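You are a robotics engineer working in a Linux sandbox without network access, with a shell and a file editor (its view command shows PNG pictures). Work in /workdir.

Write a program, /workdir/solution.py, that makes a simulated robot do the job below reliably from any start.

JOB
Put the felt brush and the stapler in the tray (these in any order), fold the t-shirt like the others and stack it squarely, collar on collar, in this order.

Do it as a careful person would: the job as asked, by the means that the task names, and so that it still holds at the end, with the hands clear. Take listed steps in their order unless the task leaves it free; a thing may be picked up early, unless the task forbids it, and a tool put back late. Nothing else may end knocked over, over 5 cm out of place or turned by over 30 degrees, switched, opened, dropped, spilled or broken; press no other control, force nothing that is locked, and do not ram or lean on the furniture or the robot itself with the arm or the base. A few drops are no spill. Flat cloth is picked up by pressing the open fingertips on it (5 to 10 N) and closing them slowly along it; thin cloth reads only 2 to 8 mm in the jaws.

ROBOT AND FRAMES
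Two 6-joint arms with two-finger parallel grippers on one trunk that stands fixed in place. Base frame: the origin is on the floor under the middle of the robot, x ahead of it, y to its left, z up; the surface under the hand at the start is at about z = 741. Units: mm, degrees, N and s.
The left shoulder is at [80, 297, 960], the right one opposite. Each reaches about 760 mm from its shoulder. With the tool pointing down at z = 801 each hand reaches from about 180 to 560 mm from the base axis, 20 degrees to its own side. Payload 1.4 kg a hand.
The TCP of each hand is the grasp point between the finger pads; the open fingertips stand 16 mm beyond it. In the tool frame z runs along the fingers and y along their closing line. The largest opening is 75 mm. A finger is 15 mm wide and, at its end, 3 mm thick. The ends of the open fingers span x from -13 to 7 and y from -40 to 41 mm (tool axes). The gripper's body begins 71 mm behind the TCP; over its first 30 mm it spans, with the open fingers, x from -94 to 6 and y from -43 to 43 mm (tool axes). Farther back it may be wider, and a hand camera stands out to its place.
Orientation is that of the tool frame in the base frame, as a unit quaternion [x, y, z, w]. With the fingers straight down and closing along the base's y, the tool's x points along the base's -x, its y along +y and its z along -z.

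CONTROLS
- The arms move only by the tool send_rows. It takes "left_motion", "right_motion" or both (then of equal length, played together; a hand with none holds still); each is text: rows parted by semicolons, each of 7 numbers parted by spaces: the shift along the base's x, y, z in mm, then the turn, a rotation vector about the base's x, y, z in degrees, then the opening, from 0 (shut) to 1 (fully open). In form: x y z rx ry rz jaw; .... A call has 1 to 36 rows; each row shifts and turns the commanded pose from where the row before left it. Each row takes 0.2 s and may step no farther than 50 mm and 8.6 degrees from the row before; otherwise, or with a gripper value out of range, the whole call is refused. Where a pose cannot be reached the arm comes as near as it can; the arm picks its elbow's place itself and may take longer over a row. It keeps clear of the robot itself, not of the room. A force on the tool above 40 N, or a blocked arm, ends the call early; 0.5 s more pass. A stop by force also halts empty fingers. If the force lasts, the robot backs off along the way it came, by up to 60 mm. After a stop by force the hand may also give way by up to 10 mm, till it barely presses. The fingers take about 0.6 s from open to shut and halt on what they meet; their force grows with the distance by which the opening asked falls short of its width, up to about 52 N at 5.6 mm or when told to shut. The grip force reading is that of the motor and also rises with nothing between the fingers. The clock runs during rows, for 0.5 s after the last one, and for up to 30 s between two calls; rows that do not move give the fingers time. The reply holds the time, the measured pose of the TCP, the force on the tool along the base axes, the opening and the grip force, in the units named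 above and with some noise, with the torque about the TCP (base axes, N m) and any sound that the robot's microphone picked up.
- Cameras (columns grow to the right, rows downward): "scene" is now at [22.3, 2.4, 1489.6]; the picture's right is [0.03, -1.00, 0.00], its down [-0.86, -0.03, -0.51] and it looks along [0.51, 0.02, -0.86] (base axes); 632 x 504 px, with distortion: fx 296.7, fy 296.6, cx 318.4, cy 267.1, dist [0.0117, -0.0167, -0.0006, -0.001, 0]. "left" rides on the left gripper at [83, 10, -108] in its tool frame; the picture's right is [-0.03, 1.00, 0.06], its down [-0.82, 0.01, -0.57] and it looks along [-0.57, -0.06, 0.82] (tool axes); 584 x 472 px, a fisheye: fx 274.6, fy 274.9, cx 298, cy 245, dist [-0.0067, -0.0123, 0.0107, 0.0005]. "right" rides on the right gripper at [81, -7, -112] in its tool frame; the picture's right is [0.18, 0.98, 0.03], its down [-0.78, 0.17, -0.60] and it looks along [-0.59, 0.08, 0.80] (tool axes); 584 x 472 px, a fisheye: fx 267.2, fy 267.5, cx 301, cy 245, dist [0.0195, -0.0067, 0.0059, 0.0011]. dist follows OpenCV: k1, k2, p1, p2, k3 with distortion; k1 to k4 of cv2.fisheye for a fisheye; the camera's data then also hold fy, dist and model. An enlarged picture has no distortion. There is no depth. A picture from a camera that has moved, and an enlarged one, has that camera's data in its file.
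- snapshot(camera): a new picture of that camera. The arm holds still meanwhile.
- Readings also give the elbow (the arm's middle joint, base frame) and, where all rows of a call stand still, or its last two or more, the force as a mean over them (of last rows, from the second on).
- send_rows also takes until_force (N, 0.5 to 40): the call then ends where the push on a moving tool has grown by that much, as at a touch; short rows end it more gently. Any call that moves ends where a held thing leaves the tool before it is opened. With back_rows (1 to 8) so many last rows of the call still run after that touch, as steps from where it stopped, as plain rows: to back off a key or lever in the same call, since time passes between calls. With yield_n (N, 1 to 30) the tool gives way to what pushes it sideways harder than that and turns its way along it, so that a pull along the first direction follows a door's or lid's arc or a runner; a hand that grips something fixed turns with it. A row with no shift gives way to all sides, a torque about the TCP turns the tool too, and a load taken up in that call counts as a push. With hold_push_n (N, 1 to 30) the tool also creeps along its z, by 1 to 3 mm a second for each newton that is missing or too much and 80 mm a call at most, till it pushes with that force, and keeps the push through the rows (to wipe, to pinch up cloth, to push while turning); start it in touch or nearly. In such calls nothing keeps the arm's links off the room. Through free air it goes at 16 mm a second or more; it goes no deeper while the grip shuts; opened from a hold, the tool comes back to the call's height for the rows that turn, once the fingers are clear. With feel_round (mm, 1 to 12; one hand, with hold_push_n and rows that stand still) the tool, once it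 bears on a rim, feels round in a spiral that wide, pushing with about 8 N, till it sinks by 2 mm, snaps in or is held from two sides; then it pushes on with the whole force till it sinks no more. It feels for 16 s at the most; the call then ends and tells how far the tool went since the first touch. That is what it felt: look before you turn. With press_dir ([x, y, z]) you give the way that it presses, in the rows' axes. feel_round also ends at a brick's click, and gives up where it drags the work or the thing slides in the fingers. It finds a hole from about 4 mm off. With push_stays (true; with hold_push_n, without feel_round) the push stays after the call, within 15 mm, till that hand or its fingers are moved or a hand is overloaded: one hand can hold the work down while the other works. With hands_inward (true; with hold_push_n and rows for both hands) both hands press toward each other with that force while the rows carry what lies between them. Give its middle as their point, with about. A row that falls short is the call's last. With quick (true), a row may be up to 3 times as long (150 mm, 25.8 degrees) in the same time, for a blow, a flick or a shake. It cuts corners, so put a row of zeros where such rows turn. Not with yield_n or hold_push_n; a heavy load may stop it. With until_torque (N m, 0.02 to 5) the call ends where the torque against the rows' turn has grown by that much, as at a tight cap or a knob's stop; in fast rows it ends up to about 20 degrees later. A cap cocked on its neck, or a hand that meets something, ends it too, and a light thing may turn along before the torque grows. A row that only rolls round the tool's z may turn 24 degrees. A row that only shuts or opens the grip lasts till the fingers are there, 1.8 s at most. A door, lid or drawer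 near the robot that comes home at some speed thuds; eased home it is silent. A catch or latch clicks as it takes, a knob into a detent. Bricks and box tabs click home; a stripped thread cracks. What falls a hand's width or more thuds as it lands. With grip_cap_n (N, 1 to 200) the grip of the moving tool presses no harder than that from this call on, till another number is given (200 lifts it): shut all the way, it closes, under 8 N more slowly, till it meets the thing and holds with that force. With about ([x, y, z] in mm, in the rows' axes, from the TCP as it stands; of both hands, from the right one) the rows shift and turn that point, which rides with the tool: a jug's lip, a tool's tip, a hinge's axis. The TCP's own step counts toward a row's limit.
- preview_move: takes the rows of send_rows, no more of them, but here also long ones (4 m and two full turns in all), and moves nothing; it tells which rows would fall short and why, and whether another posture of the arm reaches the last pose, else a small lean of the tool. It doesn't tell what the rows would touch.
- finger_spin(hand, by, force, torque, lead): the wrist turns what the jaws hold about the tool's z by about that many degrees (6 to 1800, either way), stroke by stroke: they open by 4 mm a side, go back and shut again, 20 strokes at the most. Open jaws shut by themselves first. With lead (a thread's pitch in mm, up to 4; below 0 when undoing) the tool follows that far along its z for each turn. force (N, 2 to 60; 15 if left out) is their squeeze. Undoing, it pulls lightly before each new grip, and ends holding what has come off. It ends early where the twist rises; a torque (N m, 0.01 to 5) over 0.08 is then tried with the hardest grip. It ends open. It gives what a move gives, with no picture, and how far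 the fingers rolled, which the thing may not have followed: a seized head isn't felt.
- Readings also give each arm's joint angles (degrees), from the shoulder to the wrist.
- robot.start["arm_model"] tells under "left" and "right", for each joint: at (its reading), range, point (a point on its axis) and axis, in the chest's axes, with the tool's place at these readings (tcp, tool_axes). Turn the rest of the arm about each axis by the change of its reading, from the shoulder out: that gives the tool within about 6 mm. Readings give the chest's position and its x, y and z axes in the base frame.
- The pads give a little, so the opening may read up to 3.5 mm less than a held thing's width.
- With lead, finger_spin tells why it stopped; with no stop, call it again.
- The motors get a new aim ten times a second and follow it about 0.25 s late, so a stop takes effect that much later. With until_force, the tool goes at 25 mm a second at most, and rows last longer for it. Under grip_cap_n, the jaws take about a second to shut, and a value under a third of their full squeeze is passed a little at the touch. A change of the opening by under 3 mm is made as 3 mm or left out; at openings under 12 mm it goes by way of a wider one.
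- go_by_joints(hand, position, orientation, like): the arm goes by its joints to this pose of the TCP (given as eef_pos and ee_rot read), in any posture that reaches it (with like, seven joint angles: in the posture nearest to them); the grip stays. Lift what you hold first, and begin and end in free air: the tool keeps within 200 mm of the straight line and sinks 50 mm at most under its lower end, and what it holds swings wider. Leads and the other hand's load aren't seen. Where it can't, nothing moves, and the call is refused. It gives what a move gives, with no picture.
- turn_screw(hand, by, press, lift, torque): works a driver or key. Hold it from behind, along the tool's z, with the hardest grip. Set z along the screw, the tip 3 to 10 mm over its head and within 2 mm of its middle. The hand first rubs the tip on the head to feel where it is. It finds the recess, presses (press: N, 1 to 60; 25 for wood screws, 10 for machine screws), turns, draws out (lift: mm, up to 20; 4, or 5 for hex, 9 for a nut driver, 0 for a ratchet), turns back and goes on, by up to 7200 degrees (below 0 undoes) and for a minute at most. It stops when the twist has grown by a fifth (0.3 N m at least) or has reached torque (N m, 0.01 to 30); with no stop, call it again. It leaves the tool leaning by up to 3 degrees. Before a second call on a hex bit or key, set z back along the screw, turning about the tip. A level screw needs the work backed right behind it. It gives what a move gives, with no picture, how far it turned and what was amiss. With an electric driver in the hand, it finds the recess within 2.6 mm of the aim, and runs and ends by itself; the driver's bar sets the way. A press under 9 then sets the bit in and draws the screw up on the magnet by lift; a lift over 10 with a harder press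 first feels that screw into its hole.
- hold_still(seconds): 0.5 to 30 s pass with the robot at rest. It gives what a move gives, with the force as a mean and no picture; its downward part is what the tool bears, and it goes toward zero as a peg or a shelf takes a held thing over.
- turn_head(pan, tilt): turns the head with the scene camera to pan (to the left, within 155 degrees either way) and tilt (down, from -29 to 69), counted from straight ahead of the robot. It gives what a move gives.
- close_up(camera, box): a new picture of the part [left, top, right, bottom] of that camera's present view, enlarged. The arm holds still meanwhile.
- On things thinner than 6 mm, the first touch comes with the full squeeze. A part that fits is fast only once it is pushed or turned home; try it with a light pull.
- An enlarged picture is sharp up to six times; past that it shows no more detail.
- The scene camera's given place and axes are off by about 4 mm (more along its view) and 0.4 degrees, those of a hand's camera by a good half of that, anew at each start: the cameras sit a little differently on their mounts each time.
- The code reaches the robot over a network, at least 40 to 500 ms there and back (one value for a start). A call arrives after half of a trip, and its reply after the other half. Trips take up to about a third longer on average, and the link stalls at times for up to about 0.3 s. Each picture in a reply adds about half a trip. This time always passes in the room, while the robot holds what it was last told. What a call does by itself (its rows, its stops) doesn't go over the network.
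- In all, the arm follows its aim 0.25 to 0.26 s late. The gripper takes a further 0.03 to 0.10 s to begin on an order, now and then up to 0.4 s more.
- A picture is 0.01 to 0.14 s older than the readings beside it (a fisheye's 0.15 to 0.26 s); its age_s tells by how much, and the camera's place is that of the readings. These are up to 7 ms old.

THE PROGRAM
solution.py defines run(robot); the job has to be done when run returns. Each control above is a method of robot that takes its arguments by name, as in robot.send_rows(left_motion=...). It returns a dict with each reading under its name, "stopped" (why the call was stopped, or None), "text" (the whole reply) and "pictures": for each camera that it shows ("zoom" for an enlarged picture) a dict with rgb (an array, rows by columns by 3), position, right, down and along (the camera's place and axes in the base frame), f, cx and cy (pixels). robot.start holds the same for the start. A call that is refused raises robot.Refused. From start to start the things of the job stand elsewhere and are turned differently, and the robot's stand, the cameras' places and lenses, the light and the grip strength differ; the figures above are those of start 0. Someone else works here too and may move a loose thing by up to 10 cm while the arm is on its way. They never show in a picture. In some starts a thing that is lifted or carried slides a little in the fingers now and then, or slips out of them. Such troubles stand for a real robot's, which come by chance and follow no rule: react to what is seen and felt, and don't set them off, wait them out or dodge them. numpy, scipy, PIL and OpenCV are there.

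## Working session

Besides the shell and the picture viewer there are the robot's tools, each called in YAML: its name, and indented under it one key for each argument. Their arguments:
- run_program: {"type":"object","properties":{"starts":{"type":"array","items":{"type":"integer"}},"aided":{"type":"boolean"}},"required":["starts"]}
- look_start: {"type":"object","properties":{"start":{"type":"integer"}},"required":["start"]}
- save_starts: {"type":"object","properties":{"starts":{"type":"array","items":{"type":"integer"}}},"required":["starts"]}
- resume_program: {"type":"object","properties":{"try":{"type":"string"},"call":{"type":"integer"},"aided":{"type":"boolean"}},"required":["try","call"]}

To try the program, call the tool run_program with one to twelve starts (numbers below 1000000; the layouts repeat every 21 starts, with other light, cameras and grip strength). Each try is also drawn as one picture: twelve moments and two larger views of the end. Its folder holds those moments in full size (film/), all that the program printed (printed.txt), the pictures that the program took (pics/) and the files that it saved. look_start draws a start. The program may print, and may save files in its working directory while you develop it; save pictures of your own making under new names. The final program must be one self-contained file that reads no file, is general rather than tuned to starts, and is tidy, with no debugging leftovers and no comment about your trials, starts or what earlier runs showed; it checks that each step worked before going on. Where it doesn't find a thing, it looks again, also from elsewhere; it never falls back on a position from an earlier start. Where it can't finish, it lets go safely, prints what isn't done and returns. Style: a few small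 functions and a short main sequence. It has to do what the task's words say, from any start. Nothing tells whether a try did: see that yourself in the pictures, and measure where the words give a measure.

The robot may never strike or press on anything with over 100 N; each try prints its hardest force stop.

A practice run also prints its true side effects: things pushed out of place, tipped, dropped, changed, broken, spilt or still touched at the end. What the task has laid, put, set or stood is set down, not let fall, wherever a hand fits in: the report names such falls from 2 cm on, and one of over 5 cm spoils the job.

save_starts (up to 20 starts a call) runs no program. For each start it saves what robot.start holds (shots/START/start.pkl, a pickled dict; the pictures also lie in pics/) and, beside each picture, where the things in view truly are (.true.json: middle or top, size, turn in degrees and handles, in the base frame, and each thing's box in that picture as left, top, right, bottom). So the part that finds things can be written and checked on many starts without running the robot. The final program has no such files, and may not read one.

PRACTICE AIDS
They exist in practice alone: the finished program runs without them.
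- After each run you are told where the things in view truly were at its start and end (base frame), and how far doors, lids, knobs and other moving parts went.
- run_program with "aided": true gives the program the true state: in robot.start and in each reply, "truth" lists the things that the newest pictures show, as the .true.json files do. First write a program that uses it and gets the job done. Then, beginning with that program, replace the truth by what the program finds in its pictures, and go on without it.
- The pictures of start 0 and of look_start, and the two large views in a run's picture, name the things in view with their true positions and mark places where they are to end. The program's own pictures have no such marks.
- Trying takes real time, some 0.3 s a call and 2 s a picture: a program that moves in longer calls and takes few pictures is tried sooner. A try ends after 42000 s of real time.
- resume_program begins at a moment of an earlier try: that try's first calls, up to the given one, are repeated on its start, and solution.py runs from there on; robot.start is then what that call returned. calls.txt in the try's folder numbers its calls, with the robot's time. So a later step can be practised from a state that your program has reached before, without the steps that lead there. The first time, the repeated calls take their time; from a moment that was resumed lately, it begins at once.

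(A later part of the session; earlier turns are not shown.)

View /workdir/runs/004_start1/film.png

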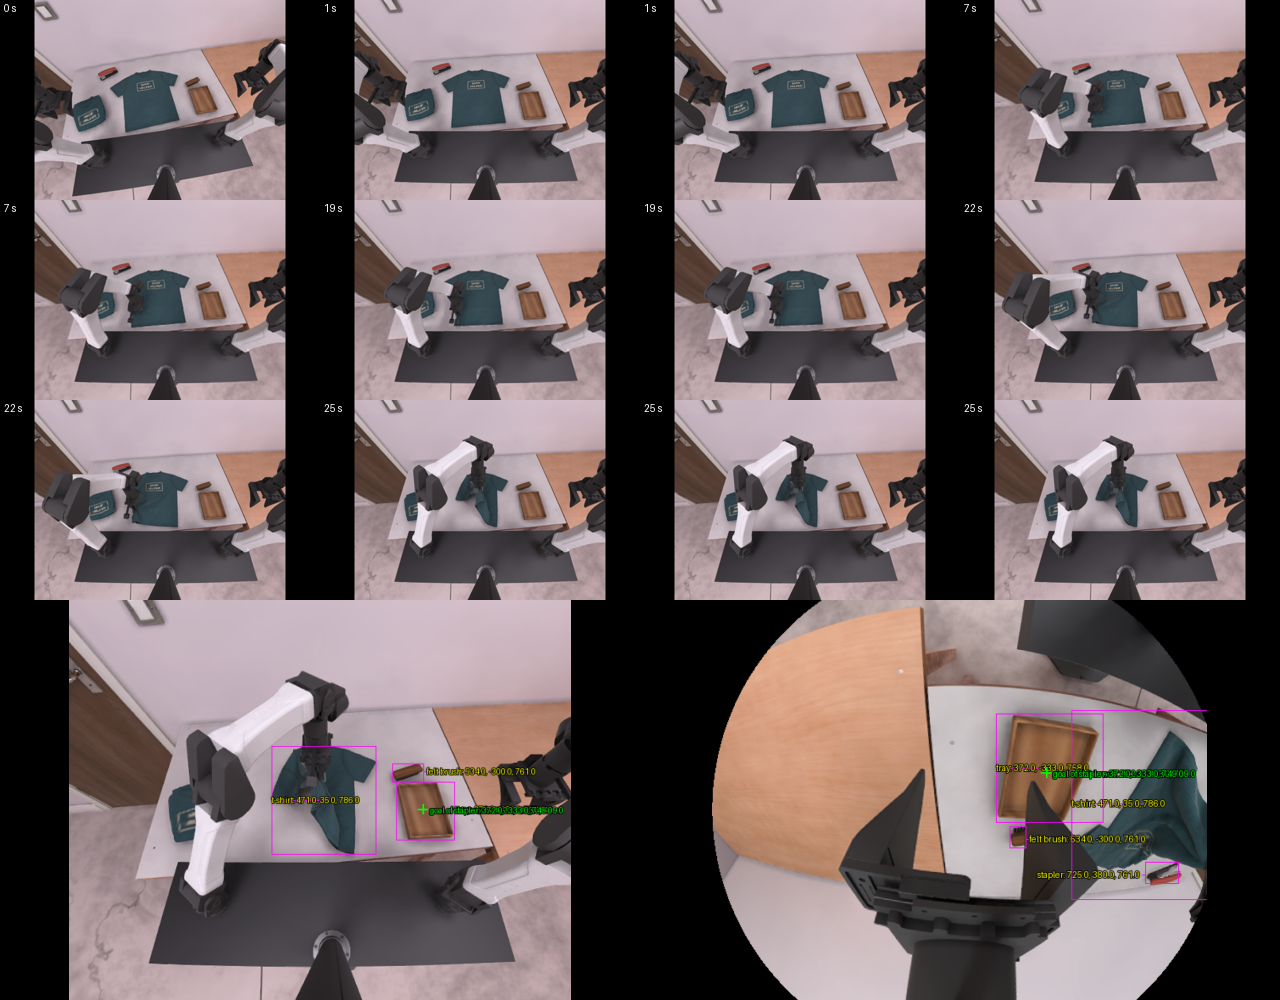

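```bash
cd /workdir; cat > tmp/mont.py <<'E'
import sys
from PIL import Image, ImageDraw
def mont(out,files,cols,w=632):
    ims=[Image.open(f).convert('RGB') for f in files]
    h=max(int(i.height*w/i.width) for i in ims)
    W=Image.new('RGB',(w*cols,h*((len(ims)+cols-1)//cols)))
    for k,i in enumerate(ims):
        i=i.resize((w,int(i.height*w/i.width)),Image.LANCZOS)
        ImageDraw.Draw(i).text((3,3),files[k][-44:],fill=(255,255,0))
        W.paste(i,(w*(k%cols),h*(k//cols)))
    W.save(out)
if __name__=='__main__':
    mont(sys.argv[1],sys.argv[4:],int(sys.argv[2]),int(sys.argv[3]))
E
P=runs/004_start1/pics; python3 tmp/mont.py tmp/a.png 3 560 $P/003_zoom.png $P/004_zoom.png $P/011_left.png $P/014_left.png $P/016_left.png $P/019_left.png
```

```text
(no output)
```

View /workdir/tmp/a.png

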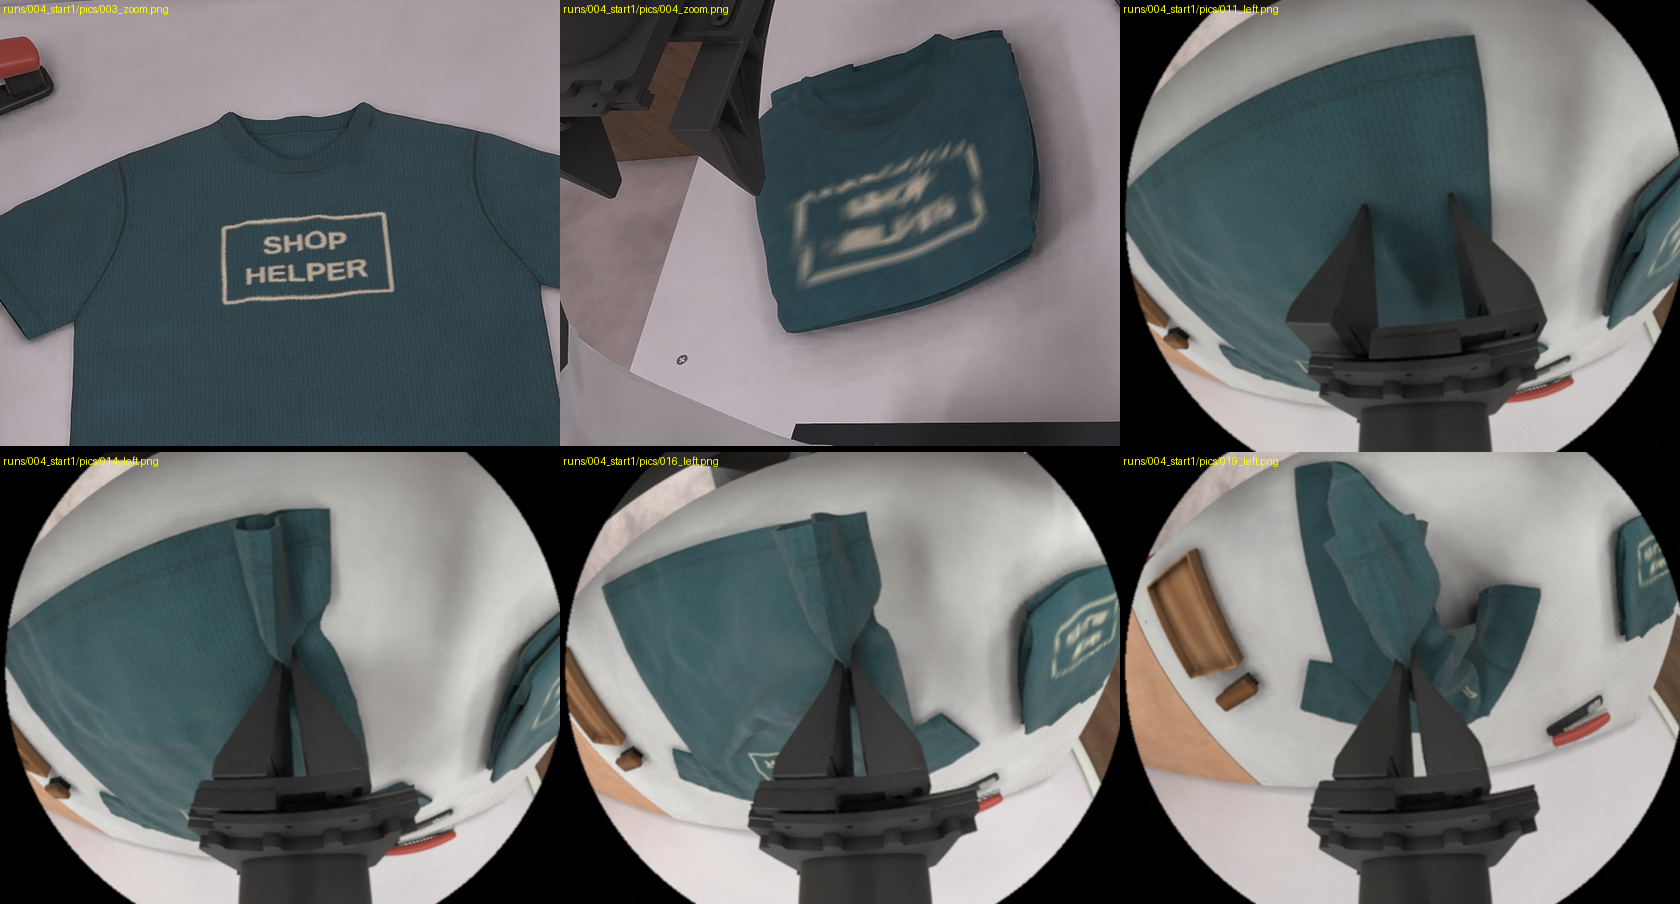

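```bash
cd /workdir; which gcc cc g++ clang tcc; python3 -c "import numba" ; python3 -c "import matplotlib"; python3 --version; cat > tmp/kin.py <<'E'
import numpy as np, pickle
from scipy.spatial.transform import Rotation as Rot
SIDE={'left':1,'right':-1}
def fk(model,q):
    T=np.eye(4)
    for a,p,ax,qq in zip(model['at'],model['point'],model['axis'],q):
        M=np.eye(4); R=Rot.from_rotvec(np.array(ax)*np.radians(qq-a)).as_matrix()
        M[:3,:3]=R; M[:3,3]=np.array(p)-R@p; T=T@M
    return T[:3,:3]@model['tcp']+T[:3,3]+[0,0,960], T[:3,:3]@np.array(model['tool_axes']).T
def ik(hand,p,R):
    x,y,z=R.T
    w=np.array(p)-166.4*z-44*x-[60,300*SIDE[hand],960]
    az=np.arctan2(w[1],w[0]); e=np.array([np.cos(az),np.sin(az),0]); n=np.array([-e[1],e[0],0])
    pitch=np.arctan2(z@e,-z[2]); d=np.sin(pitch)*e+[0,0,-np.cos(pitch)]
    yaw=np.arcsin(z@n)
    a6=np.cos(pitch)*e+[0,0,np.sin(pitch)]
    roll=np.arctan2(y@a6,-x@a6)
    w=w-74*d-20*e; r,h=w@e,w[2]; L=np.hypot(r,h)
    a,b=264,np.hypot(245,60)
    if L>a+b: return None
    el=np.arccos((L*L-a*a-b*b)/(2*a*b))
    q2=np.arctan2(r,h)-np.arctan2(b*np.sin(el),a+b*np.cos(el))
    q4=el+np.arctan2(60,245)
    return np.degrees([-az*SIDE[hand],q2,q4,np.pi-pitch-q2-q4,yaw,roll])
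def ok(q,m=3):
    return q is not None and q[1]<118-m and 14+20<q[2]<175-m and abs(q[3])<88-m and abs(q[4])<88-m and abs(q[5])<118-m
if __name__=='__main__':
    for s in range(4):
        d=pickle.load(open(f'shots/{s}/start.pkl','rb'))
        for h in SIDE:
            print(np.round(ik(h,d[h+'_eef_pos'],Rot.from_quat(d[h+'_ee_rot']).as_matrix()),1),d[h+'_joint angles'],d['arm_model'][h]['point'][0],d['chest position'])
    D=np.diag([-1.,1,-1])
    print('     '+''.join('%9d'%r for r in range(100,760,50)))
    for z in [757,800,850,900,950,1000,1050,1100,1150,1200,1250,1300]:
        s='%5d'%z
        for r in range(100,760,50):
            t=[t for t in range(-60,121,2) if ok(ik('left',[60+r,300,z],Rot.from_euler('y',-t,degrees=True).as_matrix()@D))]
            s+=('%5d:%3d'%(t[0],t[-1]) if t else '        -')
        print(s)
E
python3 tmp/kin.py
cat > tmp/top.py <<'E'
import numpy as np, cv2, json
def load(f):
    c=json.load(open(f[:-4]+'.json')); c={k:(np.array(v) if isinstance(v,list) else v) for k,v in c.items()}
    c['rgb']=cv2.imread(f)[:,:,::-1].copy(); return c
def project(c,P):
    d=np.asarray(P,float)-c['position']; x,y,z=d@c['right'],d@c['down'],d@c['along']
    k=c.get('dist')
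    if c.get('model')=='fisheye':
        r=np.hypot(x,y)+1e-9; t=np.arctan2(r,z); s=t*(1+k[0]*t**2+k[1]*t**4+k[2]*t**6+k[3]*t**8)/r; x,y=x*s,y*s
    else:
        x,y=x/z,y/z
        if k is not None:
            r=x*x+y*y; s=1+k[0]*r+k[1]*r*r+k[4]*r**3
            x,y=x*s+2*k[2]*x*y+k[3]*(r+2*x*x),y*s+k[2]*(r+2*y*y)+2*k[3]*x*y
    return np.stack([c['cx']+c['f']*x,c['cy']+c.get('fy',c['f'])*y],-1)
def top(c,z,x0=900,x1=0,y0=800,y1=-650,res=2,grid=True):
    X,Y=np.meshgrid(np.arange(x0,x1,-res),np.arange(y0,y1,-res),indexing='ij')
    uv=project(c,np.stack([X,Y,X*0+z],-1)).astype(np.float32)
    im=cv2.remap(c['rgb'],uv[...,0],uv[...,1],cv2.INTER_CUBIC)
    if grid:
        o=im.copy()
        for x in range(-200,1000,100):
            v=int((x0-x)/res); cv2.line(o,(0,v),(5000,v),(255,255,0),1); 
        for y in range(-800,900,100):
            u=int((y0-y)/res); cv2.line(o,(u,0),(u,5000),(255,255,0),1)
        im=cv2.addWeighted(im,.8,o,.2,0)
        for x in range(-200,1000,100): cv2.putText(im,str(x),(0,int((x0-x)/res)),0,.35,(255,0,0),1)
        for y in range(-800,900,100): cv2.putText(im,str(y),(int((y0-y)/res),10),0,.35,(255,0,0),1)
    return im
E
python3 -c "
import sys; sys.path.insert(0,'tmp')
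from top import *
c=load('runs/004_start1/pics/002_scene.png')
a=top(c,746,x1=-100); b=top(c,893,x0=300,x1=-250)
cv2.imwrite('tmp/a.png',np.vstack([a,b])[:,:,::-1])
"
```

```text
Python 3.13.15
[ 9.5 15.5 86.9 77.5 -0.2 -9.5] [9.5, 15.5, 0.0, 86.9, 77.5, 89.8, 9.6] [60.0, 300.0, -40.9] [0.1, 0.1, 960.1]
[-27.3   5.9  93.6  80.4  -0.5 -27.4] [-27.2, 5.9, 0.0, 93.6, 80.4, 90.5, -27.4] [60.0, -300.0, -40.9] [0.1, 0.1, 960.1]
[-30.5   4.4  97.3  77.8   0.7  30.3] [-30.5, 4.4, 0.0, 97.4, 77.8, 90.7, -30.4] [60.0, 300.0, -40.9] [-0.1, 0.0, 960.0]
[-35.8   4.4  97.6  77.5  -0.5 -35.7] [-35.8, 4.3, 0.0, 97.7, 77.4, 90.5, -35.7] [60.0, -300.0, -40.9] [-0.1, 0.0, 960.0]
[-36.7   4.3 104.7  70.5   0.6  36.6] [-36.7, 4.3, 0.0, 104.8, 70.5, 90.6, -36.6] [60.0, 300.0, -40.9] [0.1, 0.0, 960.1]
[31.8 16.9 89.5 73.3  0.2 31.8] [31.9, 17.1, 0.0, 89.3, 73.4, 89.8, 31.8] [60.0, -300.0, -40.9] [0.1, 0.0, 960.1]
[-28.5   5.6 103.9  70.2   0.4  28.2] [-28.5, 5.5, 0.0, 103.9, 70.2, 90.5, -28.2] [60.0, 300.0, -40.9] [-0.0, 0.1, 960.0]
[-38.6   5.1 103.8  70.8  -0.8 -38.5] [-38.6, 5.1, 0.0, 103.9, 70.7, 90.7, -38.5] [60.0, -300.0, -40.9] [-0.0, 0.1, 960.0]
           100      150      200      250      300      350      400      450      500      550      600      650      700      750
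  757  -60:  8  -60: 18  -60: 30  -48: 42  -38: 56  -30: 62  -20: 66   -8: 72    6: 78   16: 84   28: 90   42:100   56:112        -
  800  -60: 16  -60: 26  -56: 34  -44: 44  -36: 58  -26: 66  -16: 70   -6: 76    6: 80   18: 86   30: 92   42:100   56:118   80: 96
  850  -60: 50  -60: 40  -48: 44  -38: 52  -30: 60  -20: 74  -12: 78   -4: 80    8: 86   20: 90   32: 96   44:104   58:116   76:108
  900  -58: 50  -46: 74  -36: 60  -28: 62  -22: 68  -14: 82   -6: 84    2: 86   12: 90   24: 94   36:100   46:106   60:118   78:114
  950  -26: 50  -26: 74  -22: 76  -16: 74  -12: 78   -6: 88    0: 92    8: 94   18: 96   28:100   40:104   50:110   64:120   80:118
 1000    6: 50   -4: 74   -6: 90   -4: 86   -2: 88    2: 98    8: 98   14:100   24:102   34:106   44:110   56:116   68:120   84:120
 1050   28: 50   16: 74   10:104    8: 98   10:100   12:108   16:106   22:106   32:108   42:110   50:114   62:120   74:120   90:120
 1100   40: 50   30: 74   24:114   20:110   20:112   22:116   26:114   30:114   40:114   48:118   58:120   68:120   80:120  100:120
 1150   50: 50   42: 74   34:120   32:120   30:120   32:120   34:120   40:120   48:120   56:120   66:120   74:120   88:120        -
 1200        -   52: 74   46:120   42:120   40:120   42:120   44:120   52:120   58:120   66:120   74:120   84:120   96:120        -
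 1250        -   60: 74   56:120   52:120   50:120   52:120   56:120   62:120   68:120   74:120   82:120   92:120  108:120        -
 1300        -   68: 74   64:120   62:120   60:120   64:120   68:120   72:120   78:120   84:120   92:120  104:120        -        -which: no gcc in (/usr/local/sbin:/usr/local/bin:/usr/sbin:/usr/bin:/sbin:/bin)
which: no cc in (/usr/local/sbin:/usr/local/bin:/usr/sbin:/usr/bin:/sbin:/bin)
which: no g++ in (/usr/local/sbin:/usr/local/bin:/usr/sbin:/usr/bin:/sbin:/bin)
which: no clang in (/usr/local/sbin:/usr/local/bin:/usr/sbin:/usr/bin:/sbin:/bin)
which: no tcc in (/usr/local/sbin:/usr/local/bin:/usr/sbin:/usr/bin:/sbin:/bin)
Traceback (most recent call last):
  File "<string>", line 1, in <module>
    import numba
ModuleNotFoundError: No module named 'numba'
Traceback (most recent call last):
  File "<string>", line 1, in <module>
    import matplotlib
ModuleNotFoundError: No module named 'matplotlib'
/workdir/tmp/kin.py:21: RuntimeWarning: invalid value encountered in arccos
  el=np.arccos((L*L-a*a-b*b)/(2*a*b))
```

View /workdir/tmp/a.png

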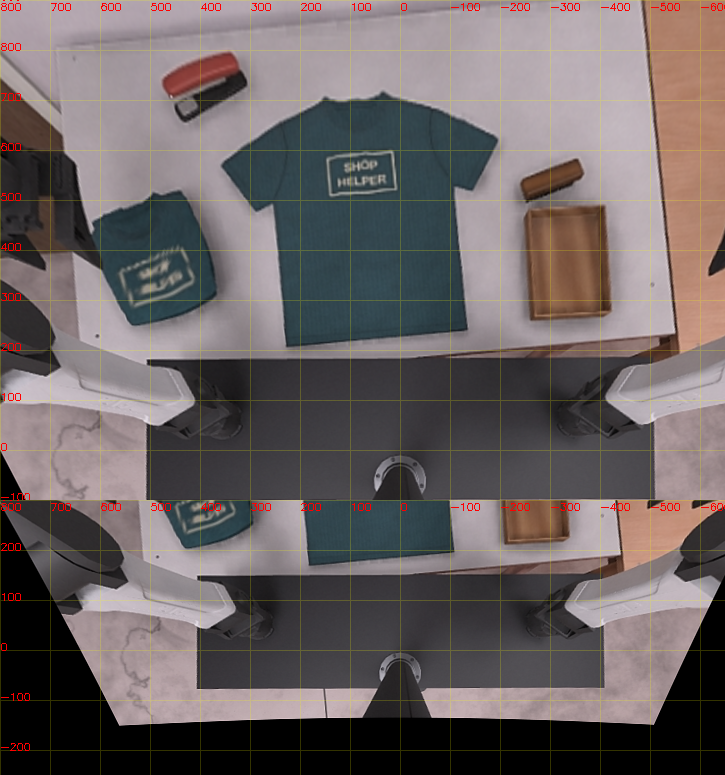

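```bash
cd /workdir; cat > tmp/outl.py <<'E'
import sys; sys.path.insert(0,'tmp')
from top import *
from kin import *
print('IK at the short row', np.round(ik('left',[383,21,981],np.diag([-1.,1,-1])),1))
acc=[]
for s in [1,3,10,16,22,31,37]:
    c=load(f'shots/{s}/pics/000_scene.png')
    t=[t for t in json.load(open(f'shots/{s}/pics/000_scene.true.json'))['things'] if t['name']=='t-shirt'][0]
    o=np.mean(t['own_corners'][:2],0); e=np.array(t['neck'])-o; e[2]=0; L=np.linalg.norm(e); e/=L; n=np.array([-e[1],e[0],0])
    print(s,L,[np.round([(p-o)@e,(p-o)@n]) for p in np.array(t['own_corners'])])
    U,V=np.meshgrid(np.arange(540,-40,-1.),np.arange(320,-320,-1.),indexing='ij')
    uv=project(c,o+U[...,None]*e+V[...,None]*n).astype(np.float32)
    acc.append(cv2.remap(c['rgb'],uv[...,0],uv[...,1],cv2.INTER_CUBIC))
im=np.median(acc,0).astype(np.uint8)
m=(im[...,0]<100).astype(np.uint8)
k=max(cv2.findContours(m,0,1)[0],key=cv2.contourArea)
print([(int(540-p[1]),int(320-p[0])) for p in cv2.approxPolyDP(k,3,True)[:,0]],cv2.contourArea(k))
ys,xs=np.nonzero(im[100:300,200:440,0]>110); print('print u',540-100-ys.min(),540-100-ys.max(),'v',120-xs.min(),120-xs.max())
cv2.imwrite('tmp/a.png',im[:,:,::-1])
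E
python3 tmp/outl.py
```

```text
IK at the short row [ 37.2  52.7  27.3 100.    0.  -37.2]
1 483.82641515320347 [array([ -0., 183.]), array([   0., -183.]), array([ 387., -275.]), array([386., 275.])]
3 483.7491602059894 [array([ -0., 182.]), array([   0., -182.]), array([ 386., -275.]), array([387., 274.])]
10 483.7987701513926 [array([  0., 182.]), array([  -0., -182.]), array([ 386., -275.]), array([386., 275.])]
16 483.3735615442781 [array([  0., 182.]), array([  -0., -182.]), array([ 387., -274.]), array([386., 274.])]
22 483.82641515320347 [array([ -0., 183.]), array([   0., -183.]), array([ 387., -275.]), array([386., 275.])]
31 483.7987701513926 [array([  0., 182.]), array([  -0., -182.]), array([ 386., -275.]), array([386., 275.])]
37 483.335287352372 [array([ -0., 182.]), array([   0., -182.]), array([ 387., -275.]), array([387., 275.])]
[(375, 278), (364, 277), (282, 225), (282, 209), (289, 193), (285, 186), (194, 182), (4, 184), (-7, 176), (-5, -127), (-13, -157), (-13, -180), (5, -188), (41, -183), (282, -182), (281, -186), (291, -190), (281, -214), (286, -224), (377, -279), (390, -271), (451, -169), (480, -90), (500, -55), (487, -21), (488, 33), (500, 64), (484, 86), (466, 134), (459, 133), (413, 223)] 195920.5
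print u 379 298 v 71 -63
```

```bash
cd /workdir; mkdir -p dev; cat > dev/arms.py <<'E'
import numpy as np
import cv2
from scipy.spatial.transform import Rotation as Rot

# ---------------------------------------------------------------- arms
SIDE = {"left": 1, "right": -1}
UP = np.array([0.0, 0.0, 1.0])
TIP = 16.0
FULL = 75.0


def unit(v):
    return np.asarray(v, float) / (np.linalg.norm(v) + 1e-9)


def heading(v):
    return float(np.degrees(np.arctan2(v[1], v[0])))


def wrap(angle, period=360.0):
    return (angle + period / 2) % period - period / 2


def at(xy, z):
    return np.array([xy[0], xy[1], z], float)


def from_base(hand, p):
    return np.array([p[0] - 60.0, p[1] - 300.0 * SIDE[hand]])


def tool(yaw, lean=0.0):
    """Fingers down, closing level and across the heading yaw, their tips leaning that way."""
    return Rot.from_euler("yz", [180.0 - lean, yaw], degrees=True)


def joint_margin(hand, p, rot):
    """Degrees left to the nearest joint limit at this pose; below zero if it is out of reach."""
    x, y, z = rot.as_matrix().T
    wrist = p - 166.4 * z - 44.0 * x - [60.0, 300.0 * SIDE[hand], 960.0]
    out = unit(at(wrist, 0))
    pitch = np.arctan2(z @ out, -z[2])
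    normal = np.cos(pitch) * out + np.sin(pitch) * UP
    r, h = wrist @ out - 20.0 - 74.0 * np.sin(pitch), wrist[2] + 74.0 * np.cos(pitch)
    cos_bend = (r * r + h * h - 264.0 ** 2 - 252.2 ** 2) / (2 * 264.0 * 252.2)
    if abs(cos_bend) > 1:
        return -100.0 * abs(cos_bend)
    bend = np.arccos(cos_bend)
    shoulder = np.arctan2(r, h) - np.arctan2(252.2 * np.sin(bend), 264.0 + 252.2 * cos_bend)
    shoulder, elbow, pitch, swing, roll = np.degrees(
        [shoulder, bend + 0.24, pitch, np.arcsin(z[1] * out[0] - z[0] * out[1]), np.arctan2(y @ normal, -x @ normal)])
    return min(118 - shoulder, 175 - elbow, elbow - 30, 88 - abs(180 - pitch - shoulder - elbow),
               88 - abs(swing), 118 - abs(roll))


def plate_gap(p, rot):
    """Room between the hand, with its camera, and the plate that carries the arms."""
    parts = p + rot.apply([[83, 0, -110], [0, 0, 0], [-44, 0, -90], [-44, 0, -166]])
    outside = np.maximum(np.abs(parts - [40, 0, 800]) - [110, 405, 95], 0)
    return float(np.min(np.linalg.norm(outside, axis=1) - [34, 22, 62, 55]))


def reaches(hand, p, rot, margin=4.0):
    return joint_margin(hand, p, rot) > margin and plate_gap(p, rot) > 0


def leaned(hand, p, rot):
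    """The orientation nearest to rot, leaning out or in, with which the hand gets to p."""
    axis = np.cross(unit(at(from_base(hand, p), 0)), UP)
    for angle in sorted(np.arange(-70, 91, 1.5), key=abs):
        trial = Rot.from_rotvec(axis * angle, degrees=True) * rot
        if reaches(hand, p, trial):
            return trial
    print("UNREACHABLE", hand, p)
    return rot


def grasp_pose(hand, p, ridge, near=None, max_lean=42, max_skew=45):
    """Cost and orientation for level jaws at p that close across the heading ridge."""
    radial = heading(from_base(hand, p))
    near = radial if near is None else near
    options = [(abs(skew) * 1.5 + abs(lean) * 0.5 + abs(wrap(ridge + flip + skew - near)) * 0.2, ridge + flip + skew, lean)
               for flip in (0, 180) for skew in range(-max_skew, max_skew + 1, 5) for lean in range(-39, max_lean + 1, 3)
               if abs(wrap(ridge + flip + skew - radial)) < 135]
    for cost, yaw, lean in sorted(options):
        if reaches(hand, p, tool(yaw, lean), 5.0):
            return cost, tool(yaw, lean)
    return np.inf, None


class Arms:
    """Both arms: the latest readings and straight moves through lists of poses."""

    def __init__(self, robot):
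        self.robot, self.state = robot, dict(robot.start)
        self.jaw = {h: self.width(h) / FULL if self.width(h) > 20 else 0.0 for h in SIDE}

    def pos(self, hand):
        return np.array(self.state[hand + "_eef_pos"], float)

    def rot(self, hand):
        return Rot.from_quat(self.state[hand + "_ee_rot"])

    def width(self, hand):
        return self.state[hand + "_width"]

    def send(self, rows, **options):
        for first in range(0, len(next(iter(rows.values()))), 36):
            motion = {h + "_motion": ";".join(" ".join("%.3f" % v for v in row) for row in r[first:first + 36])
                      for h, r in rows.items()}
            reply = self.robot.send_rows(**motion, **options)
            self.state.update(reply)
            log(self, rows, reply, options)  # DEV
            if reply["stopped"]:
                break
        self.jaw.update({h: r[-1][6] for h, r in rows.items()})
        return reply["stopped"]

    def move(self, paths, step=30.0, jaw=None, **options):
        """paths gives each hand equally many (position, orientation) pairs; the hands pass them together."""
        now = {h: (self.pos(h), self.rot(h)) for h in paths}
        sent = {h: self.rot(h) for h in paths}
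        rows = {h: [] for h in paths}
        for goals in zip(*paths.values()):
            legs = {h: (p - now[h][0], (leaned(h, p, r) * now[h][1].inv()).as_rotvec()) for h, (p, r) in zip(paths, goals)}
            count = int(max(max(np.linalg.norm(d) / step, np.linalg.norm(t) / 0.11) for d, t in legs.values())) + 1
            for h, (shift, turn) in legs.items():
                for k in range(1, count + 1):
                    want = leaned(h, now[h][0] + shift * k / count, Rot.from_rotvec(turn * k / count) * now[h][1])
                    change = (want * sent[h].inv()).as_rotvec(degrees=True)
                    change *= min(1.0, 8.5 / (np.linalg.norm(change) + 1e-9))
                    sent[h] = Rot.from_rotvec(change, degrees=True) * sent[h]
                    rows[h].append([*(shift / count), *change, self.jaw[h] if jaw is None else jaw])
                now[h] = (now[h][0] + shift, sent[h])
        self.goal = now  # DEV
        return self.send(rows, **options)

    def jaws(self, hands, openings, **options):
        return self.send({h: [[0] * 6 + [o] for o in openings] for h in hands}, **options)
E
sed -i 's/np.arange(-70, 91, 1.5)/np.arange(-69, 91, 1.5)/' dev/arms.py
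cat > dev/dbg.py <<'E'

import time, re
T0 = time.time()
def log(A, rows, r, opt):
    s = 't%.1f r%.0f n%d %s' % (r['t'], time.time() - T0, len(next(iter(rows.values()))), ','.join(k[:5] for k in opt))
    for h in rows:
        z = A.rot(h).apply([0, 0, 1])
        s += ' | %s %s tilt%.0f F%s w%.1f g%.0f' % (h[0], np.round(A.pos(h)).astype(int), np.degrees(np.arccos(-z[2])), np.round(r[h + '_force']).astype(int), A.width(h), r[h + '_grip_force'])
        g = getattr(A, 'goal', None)
        if g and h in g and np.linalg.norm(g[h][0] - A.pos(h)) > 6: s += ' ERR%s' % np.round(A.pos(h) - g[h][0]).astype(int)
    A.goal = None
    extra = [l for l in r['text'].split('\n') if not re.match(r'(t:|left_|right_|chest|head pan|\w+ joints allow)', l)]
    print(s, ' '.join(extra)[:200], flush=True)
E
cat > dev/exp.py <<'E'

PARK = {'left': at((170, 560), 960), 'right': at((170, -560), 960)}
class X:
    def __init__(s, robot):
        s.robot = robot; s.A = Arms(robot)
        robot.turn_head(pan=0, tilt=62)
        s.T = {}; s.snap()
        s.z = s.T['tray']['foot_top_z'][0]
    def snap(s, tag='', zoom=False):
        r = s.robot.snapshot(camera='scene')
        for t in r.get('truth', []):
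            if 'top' in t or (t['name'] == 'folded t-shirt' and t['name'] in s.T and t['centre'][2] < s.T[t['name']]['centre'][2] - 5): continue
            s.T[t['name']] = t
        t = s.T.get('t-shirt')
        if t: print('##', tag, str({k: v for k, v in t.items() if k not in ('name', 'box')}).replace('.0', ''))
        if zoom:
            b = t['box']; s.robot.close_up(camera='scene', box=[max(0, b[0] - 15), max(0, b[1] - 15), min(631, b[2] + 15), min(503, b[3] + 15)])
    def frame(s):
        t = s.T['t-shirt']; o = np.mean(t['own_corners'][:2], 0)[:2]; e = unit(np.array(t['neck'][:2]) - o); n = np.array([-e[1], e[0]])
        return (lambda u, v: o + u * e + v * n), heading(e)
    def park(s, hands=SIDE):
        A = s.A
        A.move({h: [(at(A.pos(h), max(A.pos(h)[2], s.z + 150)), A.rot(h)), (at((300, 400 * SIDE[h]), 950), tool(20 * SIDE[h])), (PARK[h], tool(60 * SIDE[h]))] for h in hands}, step=45, jaw=0.6)
    def pinch(s, spots, opening=0.6, force=7, top=6, hover=70):
        """spots: hand -> (xy, rot)"""
        A = s.A
        tcp = lambda xy, r, h: at(xy, s.z + h) - TIP * r.apply([0, 0, 1])
        A.move({h: [(tcp(xy, r, hover + 40), r), (tcp(xy, r, top + 30), r)] for h, (xy, r) in spots.items()}, step=40, jaw=opening)
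        A.move({h: [(tcp(xy, r, top + 6), r)] for h, (xy, r) in spots.items()}, step=12)
        A.jaws(spots, [opening] * 4, hold_push_n=force, press_dir=[0, 0, -1])
        A.jaws(spots, [opening * .6, opening * .25, 0], hold_push_n=force, press_dir=[0, 0, -1])
        A.send({h: [[0, 0, 12, 0, 0, 0, 0]] * 2 for h in spots})
    def carry(s, tips, rots, step=25):
        s.A.move({h: [(np.array(p) + [0, 0, s.z] - TIP * r.apply([0, 0, 1]), r) for p, r in zip(tips[h], rots[h])] for h in tips}, step=step)
    def release(s, hands, opening=.45):
        A = s.A
        A.jaws(hands, [opening])
        A.move({h: [(A.pos(h) - 30 * A.rot(h).apply([0, 0, 1]) + [0, 0, 40], A.rot(h))] for h in hands}, step=25)
    def gp(s, h, xy, ridge, near=None, z=15):
        c, r = grasp_pose(h, at(xy, s.z + z), ridge, near); print('pose', h, np.round(xy), round(ridge), 'cost', c)
        return r if r is not None else tool(heading(from_base(h, xy)), 42)
    def fold(s, moves, ridge, near=None, rise=.5, end=12, opening=.6, top=6):
        r0 = {h: s.gp(h, a, ridge, near and near[h]) for h, (a, b) in moves.items()}
        r1 = {h: s.gp(h, b, ridge, heading(r0[h].apply([-1, 0, 0]))) for h, (a, b) in moves.items()}
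        s.pinch({h: (a, r0[h]) for h, (a, b) in moves.items()}, opening=opening, top=top)
        for h in moves: s.robot.snapshot(camera=h)
        T = np.linspace(0, np.pi, 9)[2:]
        s.carry({h: [at(a + (b - a) * (1 - np.cos(t)) / 2, end + rise * .8 * np.linalg.norm(b - a) * np.sin(t)) for t in T] for h, (a, b) in moves.items()},
                {h: [mix(r0[h], r1[h], (1 - np.cos(t)) / 2) for t in T] for h in moves})
        s.snap('held')
        s.release(moves)
def mix(a, b, t):
    return Rot.from_rotvec((b * a.inv()).as_rotvec() * t) * a
E
cat > dev/e1.py <<'E'

def japanese(s):
    P, a = s.frame()
    pl, pr = P(410, 107), P(70, 107)
    s.pinch({'left': (pl, s.gp('left', pl, a)), 'right': (pr, s.gp('right', pr, a))})
    s.snap('pinched')
    mid0 = (pl + pr) / 2
    tips = {'left': [], 'right': []}; rots = {'left': [], 'right': []}
    for mid, ang, z in [(mid0, a, 80), (mid0 + [-10, -40], 30, 200), ((400, 70), 60, 320), ((330, 70), 90, 400)]:
        d = 170 * np.array([np.cos(np.radians(ang)), np.sin(np.radians(ang))])
        tips['left'].append(at(mid + d, z)); tips['right'].append(at(mid - d, z))
        for h in rots: rots[h].append(tool(ang))
    s.carry(tips, rots); s.snap('up', True)
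    path = [(260, 390), (290, 330), (540, 60), (590, 15)]
    s.carry({h: [at((x, 70 + 170 * SIDE[h]), z) for x, z in path] for h in SIDE}, {h: [tool(90)] * 4 for h in SIDE})
    s.snap('down'); s.release(SIDE); s.park(); s.snap('end', True)

def top_folds(s):
    P, a = s.frame()
    s.fold({'left': (P(350, 228), P(350, -13)), 'right': (P(60, 158), P(60, 57))}, a)
    s.park(); s.snap('fold1', True)
    s.fold({'right': (P(350, -228), P(350, 13)), 'left': (P(60, -158), P(60, -57))}, a)
    s.park(); s.snap('fold2', True)

def under(s):
    P, a = s.frame()
    pl, pr = P(400, 107), P(80, 107)
    r = {'left': s.gp('left', pl, a), 'right': s.gp('right', pr, a)}
    s.pinch({'left': (pl, r['left']), 'right': (pr, r['right'])})
    U = {'left': 400, 'right': 80}
    s.carry({h: [at(P(U[h], v), z) for v, z in [(80, 100), (0, 190)]] for h in SIDE}, {h: [r[h]] * 2 for h in SIDE})
    s.snap('up', True); s.robot.snapshot(camera='left')
    s.carry({h: [at(P(U[h], v), z) for v, z in [(20, 150), (150, 15)]] for h in SIDE}, {h: [r[h]] * 2 for h in SIDE})
    s.release(SIDE); s.park(); s.snap('end', True)

def flip(s):
    P, a = s.frame()
    p = {h: P(40, 150 * SIDE[h]) for h in SIDE}
    s.pinch({h: (p[h], s.gp(h, p[h], a + 90, near=-90 * SIDE[h])) for h in SIDE})
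    c = P(250, 0)[1]
    def go(path, yaw):
        s.carry({h: [at((x, c + 150 * SIDE[h]), z) for x, z in path] for h in SIDE}, {h: [tool(-yaw * SIDE[h])] * len(path) for h in SIDE}, step=30)
    go([(300, 150), (380, 330), (380, 480), (260, 480)], 90); s.snap('up', True)
    go([(290, 420), (620, 80), (680, 25)], 90); s.snap('down')
    s.release(SIDE); s.park(); s.snap('end', True)

def run(robot):
    s = X(robot); s.park(); s.snap('start')
    {744: japanese, 740: top_folds, 748: under, 737: flip}[int(s.z)](s)
E
cat dev/arms.py dev/dbg.py dev/exp.py dev/e1.py > solution.py
cat > dev/fake.py <<'E'
"""Kinematic stand-in for the robot: catches crashes and unreachable rows before a real try."""
import sys, pickle, json, importlib.util, numpy as np
from scipy.spatial.transform import Rotation as Rot
class Fake:
    class Refused(Exception): pass
    def __init__(s, n):
        s.start = pickle.load(open(f'/workdir/shots/{n}/start.pkl', 'rb'))
        s.start['truth'] = json.load(open(f'/workdir/shots/{n}/pics/000_scene.true.json'))['things']
        s.st = dict(s.start); s.st['text'] = ''
    def turn_head(s, **k): return dict(s.st)
    def snapshot(s, **k): return dict(s.st)
    def close_up(s, **k): return dict(s.st)
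    def send_rows(s, left_motion=None, right_motion=None, **k):
        for h, m in (('left', left_motion), ('right', right_motion)):
            if not m: continue
            R = np.array([[float(v) for v in r.split()] for r in m.split(';')])
            assert len(R) <= 36 and np.linalg.norm(R[:, :3], axis=1).max() <= 50 and np.linalg.norm(R[:, 3:6], axis=1).max() <= 8.6
            q = Rot.from_quat(s.st[h + '_ee_rot'])
            for r in R: q = Rot.from_rotvec(r[3:6], degrees=True) * q
            s.st[h + '_ee_rot'] = q.as_quat(); s.st[h + '_eef_pos'] = s.st[h + '_eef_pos'] + R[:, :3].sum(0); s.st[h + '_width'] = max(4, R[-1, 6] * 75)
        s.st['t'] += .2 * len(R) + .7
        return dict(s.st)
spec = importlib.util.spec_from_file_location('sol', '/workdir/solution.py'); sol = importlib.util.module_from_spec(spec); spec.loader.exec_module(sol)
for n in sys.argv[1:]:
    print('=====', n); sol.run(Fake(n))
E
python3 dev/fake.py 1 10 3 16 | grep -v '^##' | cut -c1-170
```

```text
===== 1
t3.1 r0 n12  | l [170 560 960] tilt0 F[0 0 0] w45.0 g0 | r [ 170 -560  960] tilt0 F[ 1  0 -1] w45.0 g0 
pose left [628. 188.] 5 cost 15.222667071538734
pose right [289. 159.] 5 cost 14.688771972334477
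t8.0 r0 n21  | l [622 188 795] tilt24 F[0 0 0] w45.0 g0 | r [288 159 796] tilt7 F[ 1  0 -1] w45.0 g0 
t9.1 r0 n2  | l [622 188 771] tilt24 F[0 0 0] w45.0 g0 | r [288 159 772] tilt6 F[ 1  0 -1] w45.0 g0 
t10.6 r0 n4 hold_,press | l [622 188 771] tilt24 F[0 0 0] w45.0 g0 | r [288 159 772] tilt6 F[ 1  0 -1] w45.0 g0 
t11.9 r0 n3 hold_,press | l [622 188 771] tilt24 F[0 0 0] w4.0 g0 | r [288 159 772] tilt6 F[ 1  0 -1] w4.0 g0 
t13.0 r0 n2  | l [622 188 795] tilt24 F[0 0 0] w4.0 g0 | r [288 159 796] tilt6 F[ 1  0 -1] w4.0 g0 
t18.5 r0 n24  | l [ 330  240 1160] tilt30 F[0 0 0] w4.0 g0 | r [ 330 -100 1160] tilt31 F[ 1  0 -1] w4.0 g0 
t24.0 r0 n24  | l [590 240 775] tilt2 F[0 0 0] w4.0 g0 | r [ 590 -100  775] tilt15 F[ 1  0 -1] w4.0 g0 
t24.9 r0 n1  | l [590 240 775] tilt2 F[0 0 0] w33.8 g0 | r [ 590 -100  775] tilt15 F[ 1  0 -1] w33.8 g0 
t26.2 r0 n3  | l [589 240 845] tilt5 F[0 0 0] w33.8 g0 | r [ 583 -103  844] tilt15 F[ 1  0 -1] w33.8 g0 
t32.3 r0 n27  | l [170 560 960] tilt0 F[0 0 0] w45.0 g0 | r [ 170 -560  960] tilt0 F[ 1  0 -1] w45.0 g0 
===== 10
t3.1 r0 n12  | l [170 560 960] tilt0 F[0 1 0] w45.0 g0 | r [ 170 -560  960] tilt0 F[ 0 -1  0] w45.0 g0 
pose left [587. 216.] -2 cost 8.916840315441789
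pose right [295. 156.] -2 cost 15.947468042844642
pose left [579. -25.] -2 cost 18.0
pose right [291.  55.] -2 cost 0.0
t8.0 r0 n21  | l [583 216 791] tilt15 F[0 1 0] w45.0 g0 | r [293 156 792] tilt6 F[ 0 -1  0] w45.0 g0 
t9.3 r0 n3  | l [583 216 767] tilt15 F[0 1 0] w45.0 g0 | r [293 156 768] tilt6 F[ 0 -1  0] w45.0 g0 
t10.8 r0 n4 hold_,press | l [583 216 767] tilt15 F[0 1 0] w45.0 g0 | r [293 156 768] tilt6 F[ 0 -1  0] w45.0 g0 
t12.1 r0 n3 hold_,press | l [583 216 767] tilt15 F[0 1 0] w4.0 g0 | r [293 156 768] tilt6 F[ 0 -1  0] w4.0 g0 
t13.2 r0 n2  | l [583 216 791] tilt15 F[0 1 0] w4.0 g0 | r [293 156 792] tilt6 F[ 0 -1  0] w4.0 g0 
t16.9 r0 n15  | l [569 -25 765] tilt36 F[0 1 0] w4.0 g0 | r [291  55 768] tilt0 F[ 0 -1  0] w4.0 g0 
t17.8 r0 n1  | l [569 -25 765] tilt36 F[0 1 0] w33.8 g0 | r [291  55 768] tilt0 F[ 0 -1  0] w33.8 g0 
t19.1 r0 n3  | l [552 -24 829] tilt36 F[0 1 0] w33.8 g0 | r [291  55 838] tilt0 F[ 0 -1  0] w33.8 g0 
t24.0 r0 n21  | l [170 560 960] tilt0 F[0 1 0] w45.0 g0 | r [ 170 -560  960] tilt0 F[ 0 -1  0] w45.0 g0 
pose right [ 571. -240.] -2 cost 6.237913000294549
pose left [ 284. -160.] -2 cost 15.406341485385964
pose right [580.   1.] -2 cost 16.5
pose left [287. -59.] -2 cost 0.0
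t28.9 r0 n21  | r [ 569 -240  792] tilt9 F[ 0 -1  0] w45.0 g0 | l [ 282 -160  792] tilt6 F[0 1 0] w45.0 g0 
t30.2 r0 n3  | r [ 569 -240  768] tilt9 F[ 0 -1  0] w45.0 g0 | l [ 282 -160  768] tilt6 F[0 1 0] w45.0 g0 
t31.7 r0 n4 hold_,press | r [ 569 -240  768] tilt9 F[ 0 -1  0] w45.0 g0 | l [ 282 -160  768] tilt6 F[0 1 0] w45.0 g0 
t33.0 r0 n3 hold_,press | r [ 569 -240  768] tilt9 F[ 0 -1  0] w4.0 g0 | l [ 282 -160  768] tilt6 F[0 1 0] w4.0 g0 
t34.1 r0 n2  | r [ 569 -240  792] tilt9 F[ 0 -1  0] w4.0 g0 | l [ 282 -160  792] tilt6 F[0 1 0] w4.0 g0 
t37.8 r0 n15  | r [571   1 765] tilt33 F[ 0 -1  0] w4.0 g0 | l [287 -59 768] tilt0 F[0 1 0] w4.0 g0 
t38.7 r0 n1  | r [571   1 765] tilt33 F[ 0 -1  0] w33.8 g0 | l [287 -59 768] tilt0 F[0 1 0] w33.8 g0 
t40.0 r0 n3  | r [555   2 831] tilt33 F[ 0 -1  0] w33.8 g0 | l [287 -59 838] tilt0 F[0 1 0] w33.8 g0 
t44.7 r0 n20  | l [170 560 960] tilt0 F[0 1 0] w45.0 g0 | r [ 170 -560  960] tilt0 F[ 0 -1  0] w45.0 g0 
===== 3
t3.1 r0 n12  | l [170 560 960] tilt0 F[0 0 0] w45.0 g0 | r [ 170 -560  960] tilt0 F[-1  0 -1] w45.0 g0 
pose left [607. 138.] -6 cost 14.070583880906122
pose right [289. 172.] -6 cost 20.05082991867629
UNREACHABLE right [285.62891001 172.72925421 799.65036161]
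UNREACHABLE right [285.62891001 172.72925421 799.65036161]
t8.0 r0 n21  | l [601 139 799] tilt24 F[0 0 0] w45.0 g0 | r [286 173 800] tilt12 F[-1  0 -1] w45.0 g0 
UNREACHABLE right [285.62891001 172.72925421 775.65036161]
UNREACHABLE right [285.63430334 172.7337514  791.6487872 ]
UNREACHABLE right [285.63160667 172.73150281 783.64957441]
UNREACHABLE right [285.62891001 172.72925421 775.65036161]
t9.3 r0 n3  | l [601 139 775] tilt24 F[0 0 0] w45.0 g0 | r [286 173 776] tilt12 F[-1  0 -1] w45.0 g0 
t10.8 r0 n4 hold_,press | l [601 139 775] tilt24 F[0 0 0] w45.0 g0 | r [286 173 776] tilt12 F[-1  0 -1] w45.0 g0 
t12.1 r0 n3 hold_,press | l [601 139 775] tilt24 F[0 0 0] w4.0 g0 | r [286 173 776] tilt12 F[-1  0 -1] w4.0 g0 
t13.2 r0 n2  | l [601 139 799] tilt24 F[0 0 0] w4.0 g0 | r [286 173 800] tilt12 F[-1  0 -1] w4.0 g0 
t15.5 r0 n8  | l [589  33 953] tilt38 F[0 0 0] w4.0 g0 | r [274  66 954] tilt12 F[-1  0 -1] w4.0 g0 
UNREACHABLE right [290.20669574 215.48488399 778.65036161]
UNREACHABLE right [286.74674141 183.16958241 812.40036161]
UNREACHABLE right [288.47671857 199.3272332  795.52536161]
UNREACHABLE right [290.20669574 215.48488399 778.65036161]
t18.2 r0 n10  | l [605 182 778] tilt24 F[0 0 0] w4.0 g0 | r [290 215 779] tilt12 F[-1  0 -1] w4.0 g0 
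t19.1 r0 n1  | l [605 182 778] tilt24 F[0 0 0] w33.8 g0 | r [290 215 779] tilt12 F[-1  0 -1] w33.8 g0 
UNREACHABLE right [288.13963931 215.70933065 801.76479705]
UNREACHABLE right [286.07227863 215.93066131 824.87959411]
t20.4 r0 n3  | l [593 183 845] tilt24 F[0 0 0] w33.8 g0 | r [284 216 848] tilt19 F[-1  0 -1] w33.8 g0 
t25.7 r0 n23  | l [170 560 960] tilt0 F[0 0 0] w45.0 g0 | r [ 170 -560  960] tilt0 F[-1  0 -1] w45.0 g0 
===== 16
t3.1 r0 n12  | l [170 560 960] tilt0 F[ 0  0 -1] w45.0 g0 | r [ 170 -560  960] tilt0 F[1 0 0] w45.0 g0 
pose left [244. 175.] 92 cost 0.45054194950257626
pose right [ 256. -124.] 92 cost 0.4505419495025649
t9.2 r0 n27  | l [244 175 789] tilt0 F[ 0  0 -1] w45.0 g0 | r [ 256 -124  789] tilt0 F[1 0 0] w45.0 g0 
t10.5 r0 n3  | l [244 175 765] tilt0 F[ 0  0 -1] w45.0 g0 | r [ 256 -124  765] tilt0 F[1 0 0] w45.0 g0 
t12.0 r0 n4 hold_,press | l [244 175 765] tilt0 F[ 0  0 -1] w45.0 g0 | r [ 256 -124  765] tilt0 F[1 0 0] w45.0 g0 
t13.3 r0 n3 hold_,press | l [244 175 765] tilt0 F[ 0  0 -1] w4.0 g0 | r [ 256 -124  765] tilt0 F[1 0 0] w4.0 g0 
t14.4 r0 n2  | l [244 175 789] tilt0 F[ 0  0 -1] w4.0 g0 | r [ 256 -124  789] tilt0 F[1 0 0] w4.0 g0 
t19.7 r0 n23  | l [ 260  184 1233] tilt48 F[ 0  0 -1] w4.0 g0 | r [ 260 -116 1233] tilt47 F[1 0 0] w4.0 g0 
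t24.8 r0 n22  | l [680 184 778] tilt29 F[ 0  0 -1] w4.0 g0 | r [ 680 -116  778] tilt34 F[1 0 0] w4.0 g0 
t25.7 r0 n1  | l [680 184 778] tilt29 F[ 0  0 -1] w33.8 g0 | r [ 680 -116  778] tilt34 F[1 0 0] w33.8 g0 
t27.0 r0 n3  | l [666 186 844] tilt29 F[ 0  0 -1] w33.8 g0 | r [ 664 -121  843] tilt34 F[1 0 0] w33.8 g0 
t33.1 r0 n27  | l [170 560 960] tilt0 F[ 0  0 -1] w45.0 g0 | r [ 170 -560  960] tilt0 F[1 0 0] w45.0 g0 
```

```bash
cd /workdir; python3 - <<'E'
s=open('dev/arms.py').read()
s=s.replace("""        if reaches(hand, p, tool(yaw, lean), 5.0):
            return cost, tool(yaw, lean)""","""        rot = tool(yaw, lean)
        if reaches(hand, p - rot.apply([0, 0, TIP]), rot, 7.0):
            return cost, rot""")
open('dev/arms.py','w').write(s)
s=open('dev/exp.py').read()
s=s.replace("near=None, z=15","near=None, z=3")
open('dev/exp.py','w').write(s)
s=open('dev/e1.py').read()
s=s.replace("""    s.carry({h: [at(P(U[h], v), z) for v, z in [(20, 150), (150, 15)]] for h in SIDE}, {h: [r[h]] * 2 for h in SIDE})""",
"""    s.carry({h: [at(P(U[h], v), z) for v, z in [(20, 150), (150, 15)]] for h in SIDE}, {h: [r[h], s.gp(h, P(U[h], 150), a)] for h in SIDE})""")
open('dev/e1.py','w').write(s)
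E
cat dev/arms.py dev/dbg.py dev/exp.py dev/e1.py > solution.py; python3 dev/fake.py 1 10 3 16 | grep -E 'UNRE|pose|==' | cut -c1-170
```

```text
===== 1
pose left [628. 188.] 5 cost 15.222667071538734
pose right [289. 159.] 5 cost 14.688771972334477
===== 10
pose left [587. 216.] -2 cost 8.916840315441789
pose right [295. 156.] -2 cost 15.947468042844642
pose left [579. -25.] -2 cost 16.5
pose right [291.  55.] -2 cost 0.0
pose right [ 571. -240.] -2 cost 6.237913000294549
pose left [ 284. -160.] -2 cost 15.406341485385964
pose right [580.   1.] -2 cost 15.0
pose left [287. -59.] -2 cost 0.0
===== 3
pose left [607. 138.] -6 cost 12.570583880906122
pose right [289. 172.] -6 cost 21.949170081323714
UNREACHABLE right [ 226.6380438  -211.24942604  919.04919048]
UNREACHABLE right [ 232.30154818 -176.37446865  914.95380952]
UNREACHABLE right [ 237.96505256 -141.49951125  910.85842857]
UNREACHABLE right [ 243.62855694 -106.62455385  906.76304762]
UNREACHABLE right [249.29206132 -71.74959646 902.66766667]
UNREACHABLE right [254.9555657  -36.87463906 898.57228571]
UNREACHABLE right [260.61907008  -1.99968167 894.47690476]
UNREACHABLE right [266.28257446  32.87527573 890.38152381]
UNREACHABLE right [271.94607884  67.75023312 886.28614286]
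UNREACHABLE right [277.60958322 102.62519052 882.1907619 ]
pose left [612. 181.] -6 cost 11.710906625025093
pose right [294. 215.] -6 cost 46.15480146569238
UNREACHABLE right [282.3744  189.75296 900.08   ]
UNREACHABLE right [283.1088  165.17992 902.16   ]
UNREACHABLE right [283.8432  140.60688 904.24   ]
UNREACHABLE right [284.5776  116.03384 906.32   ]
UNREACHABLE right [285.312   91.4608 908.4   ]
UNREACHABLE right [286.0464   66.88776 910.48   ]
UNREACHABLE right [286.7808   42.31472 912.56   ]
UNREACHABLE right [287.5152   17.74168 914.64   ]
UNREACHABLE right [288.2496   -6.83136 916.72   ]
UNREACHABLE right [288.984  -31.4044 918.8   ]
UNREACHABLE right [289.7184  -55.97744 920.88   ]
UNREACHABLE right [290.4528  -80.55048 922.96   ]
UNREACHABLE right [ 291.1872  -105.12352  925.04   ]
===== 16
pose left [244. 175.] 92 cost 0.45054194950257626
pose right [ 256. -124.] 92 cost 0.4505419495025649
```

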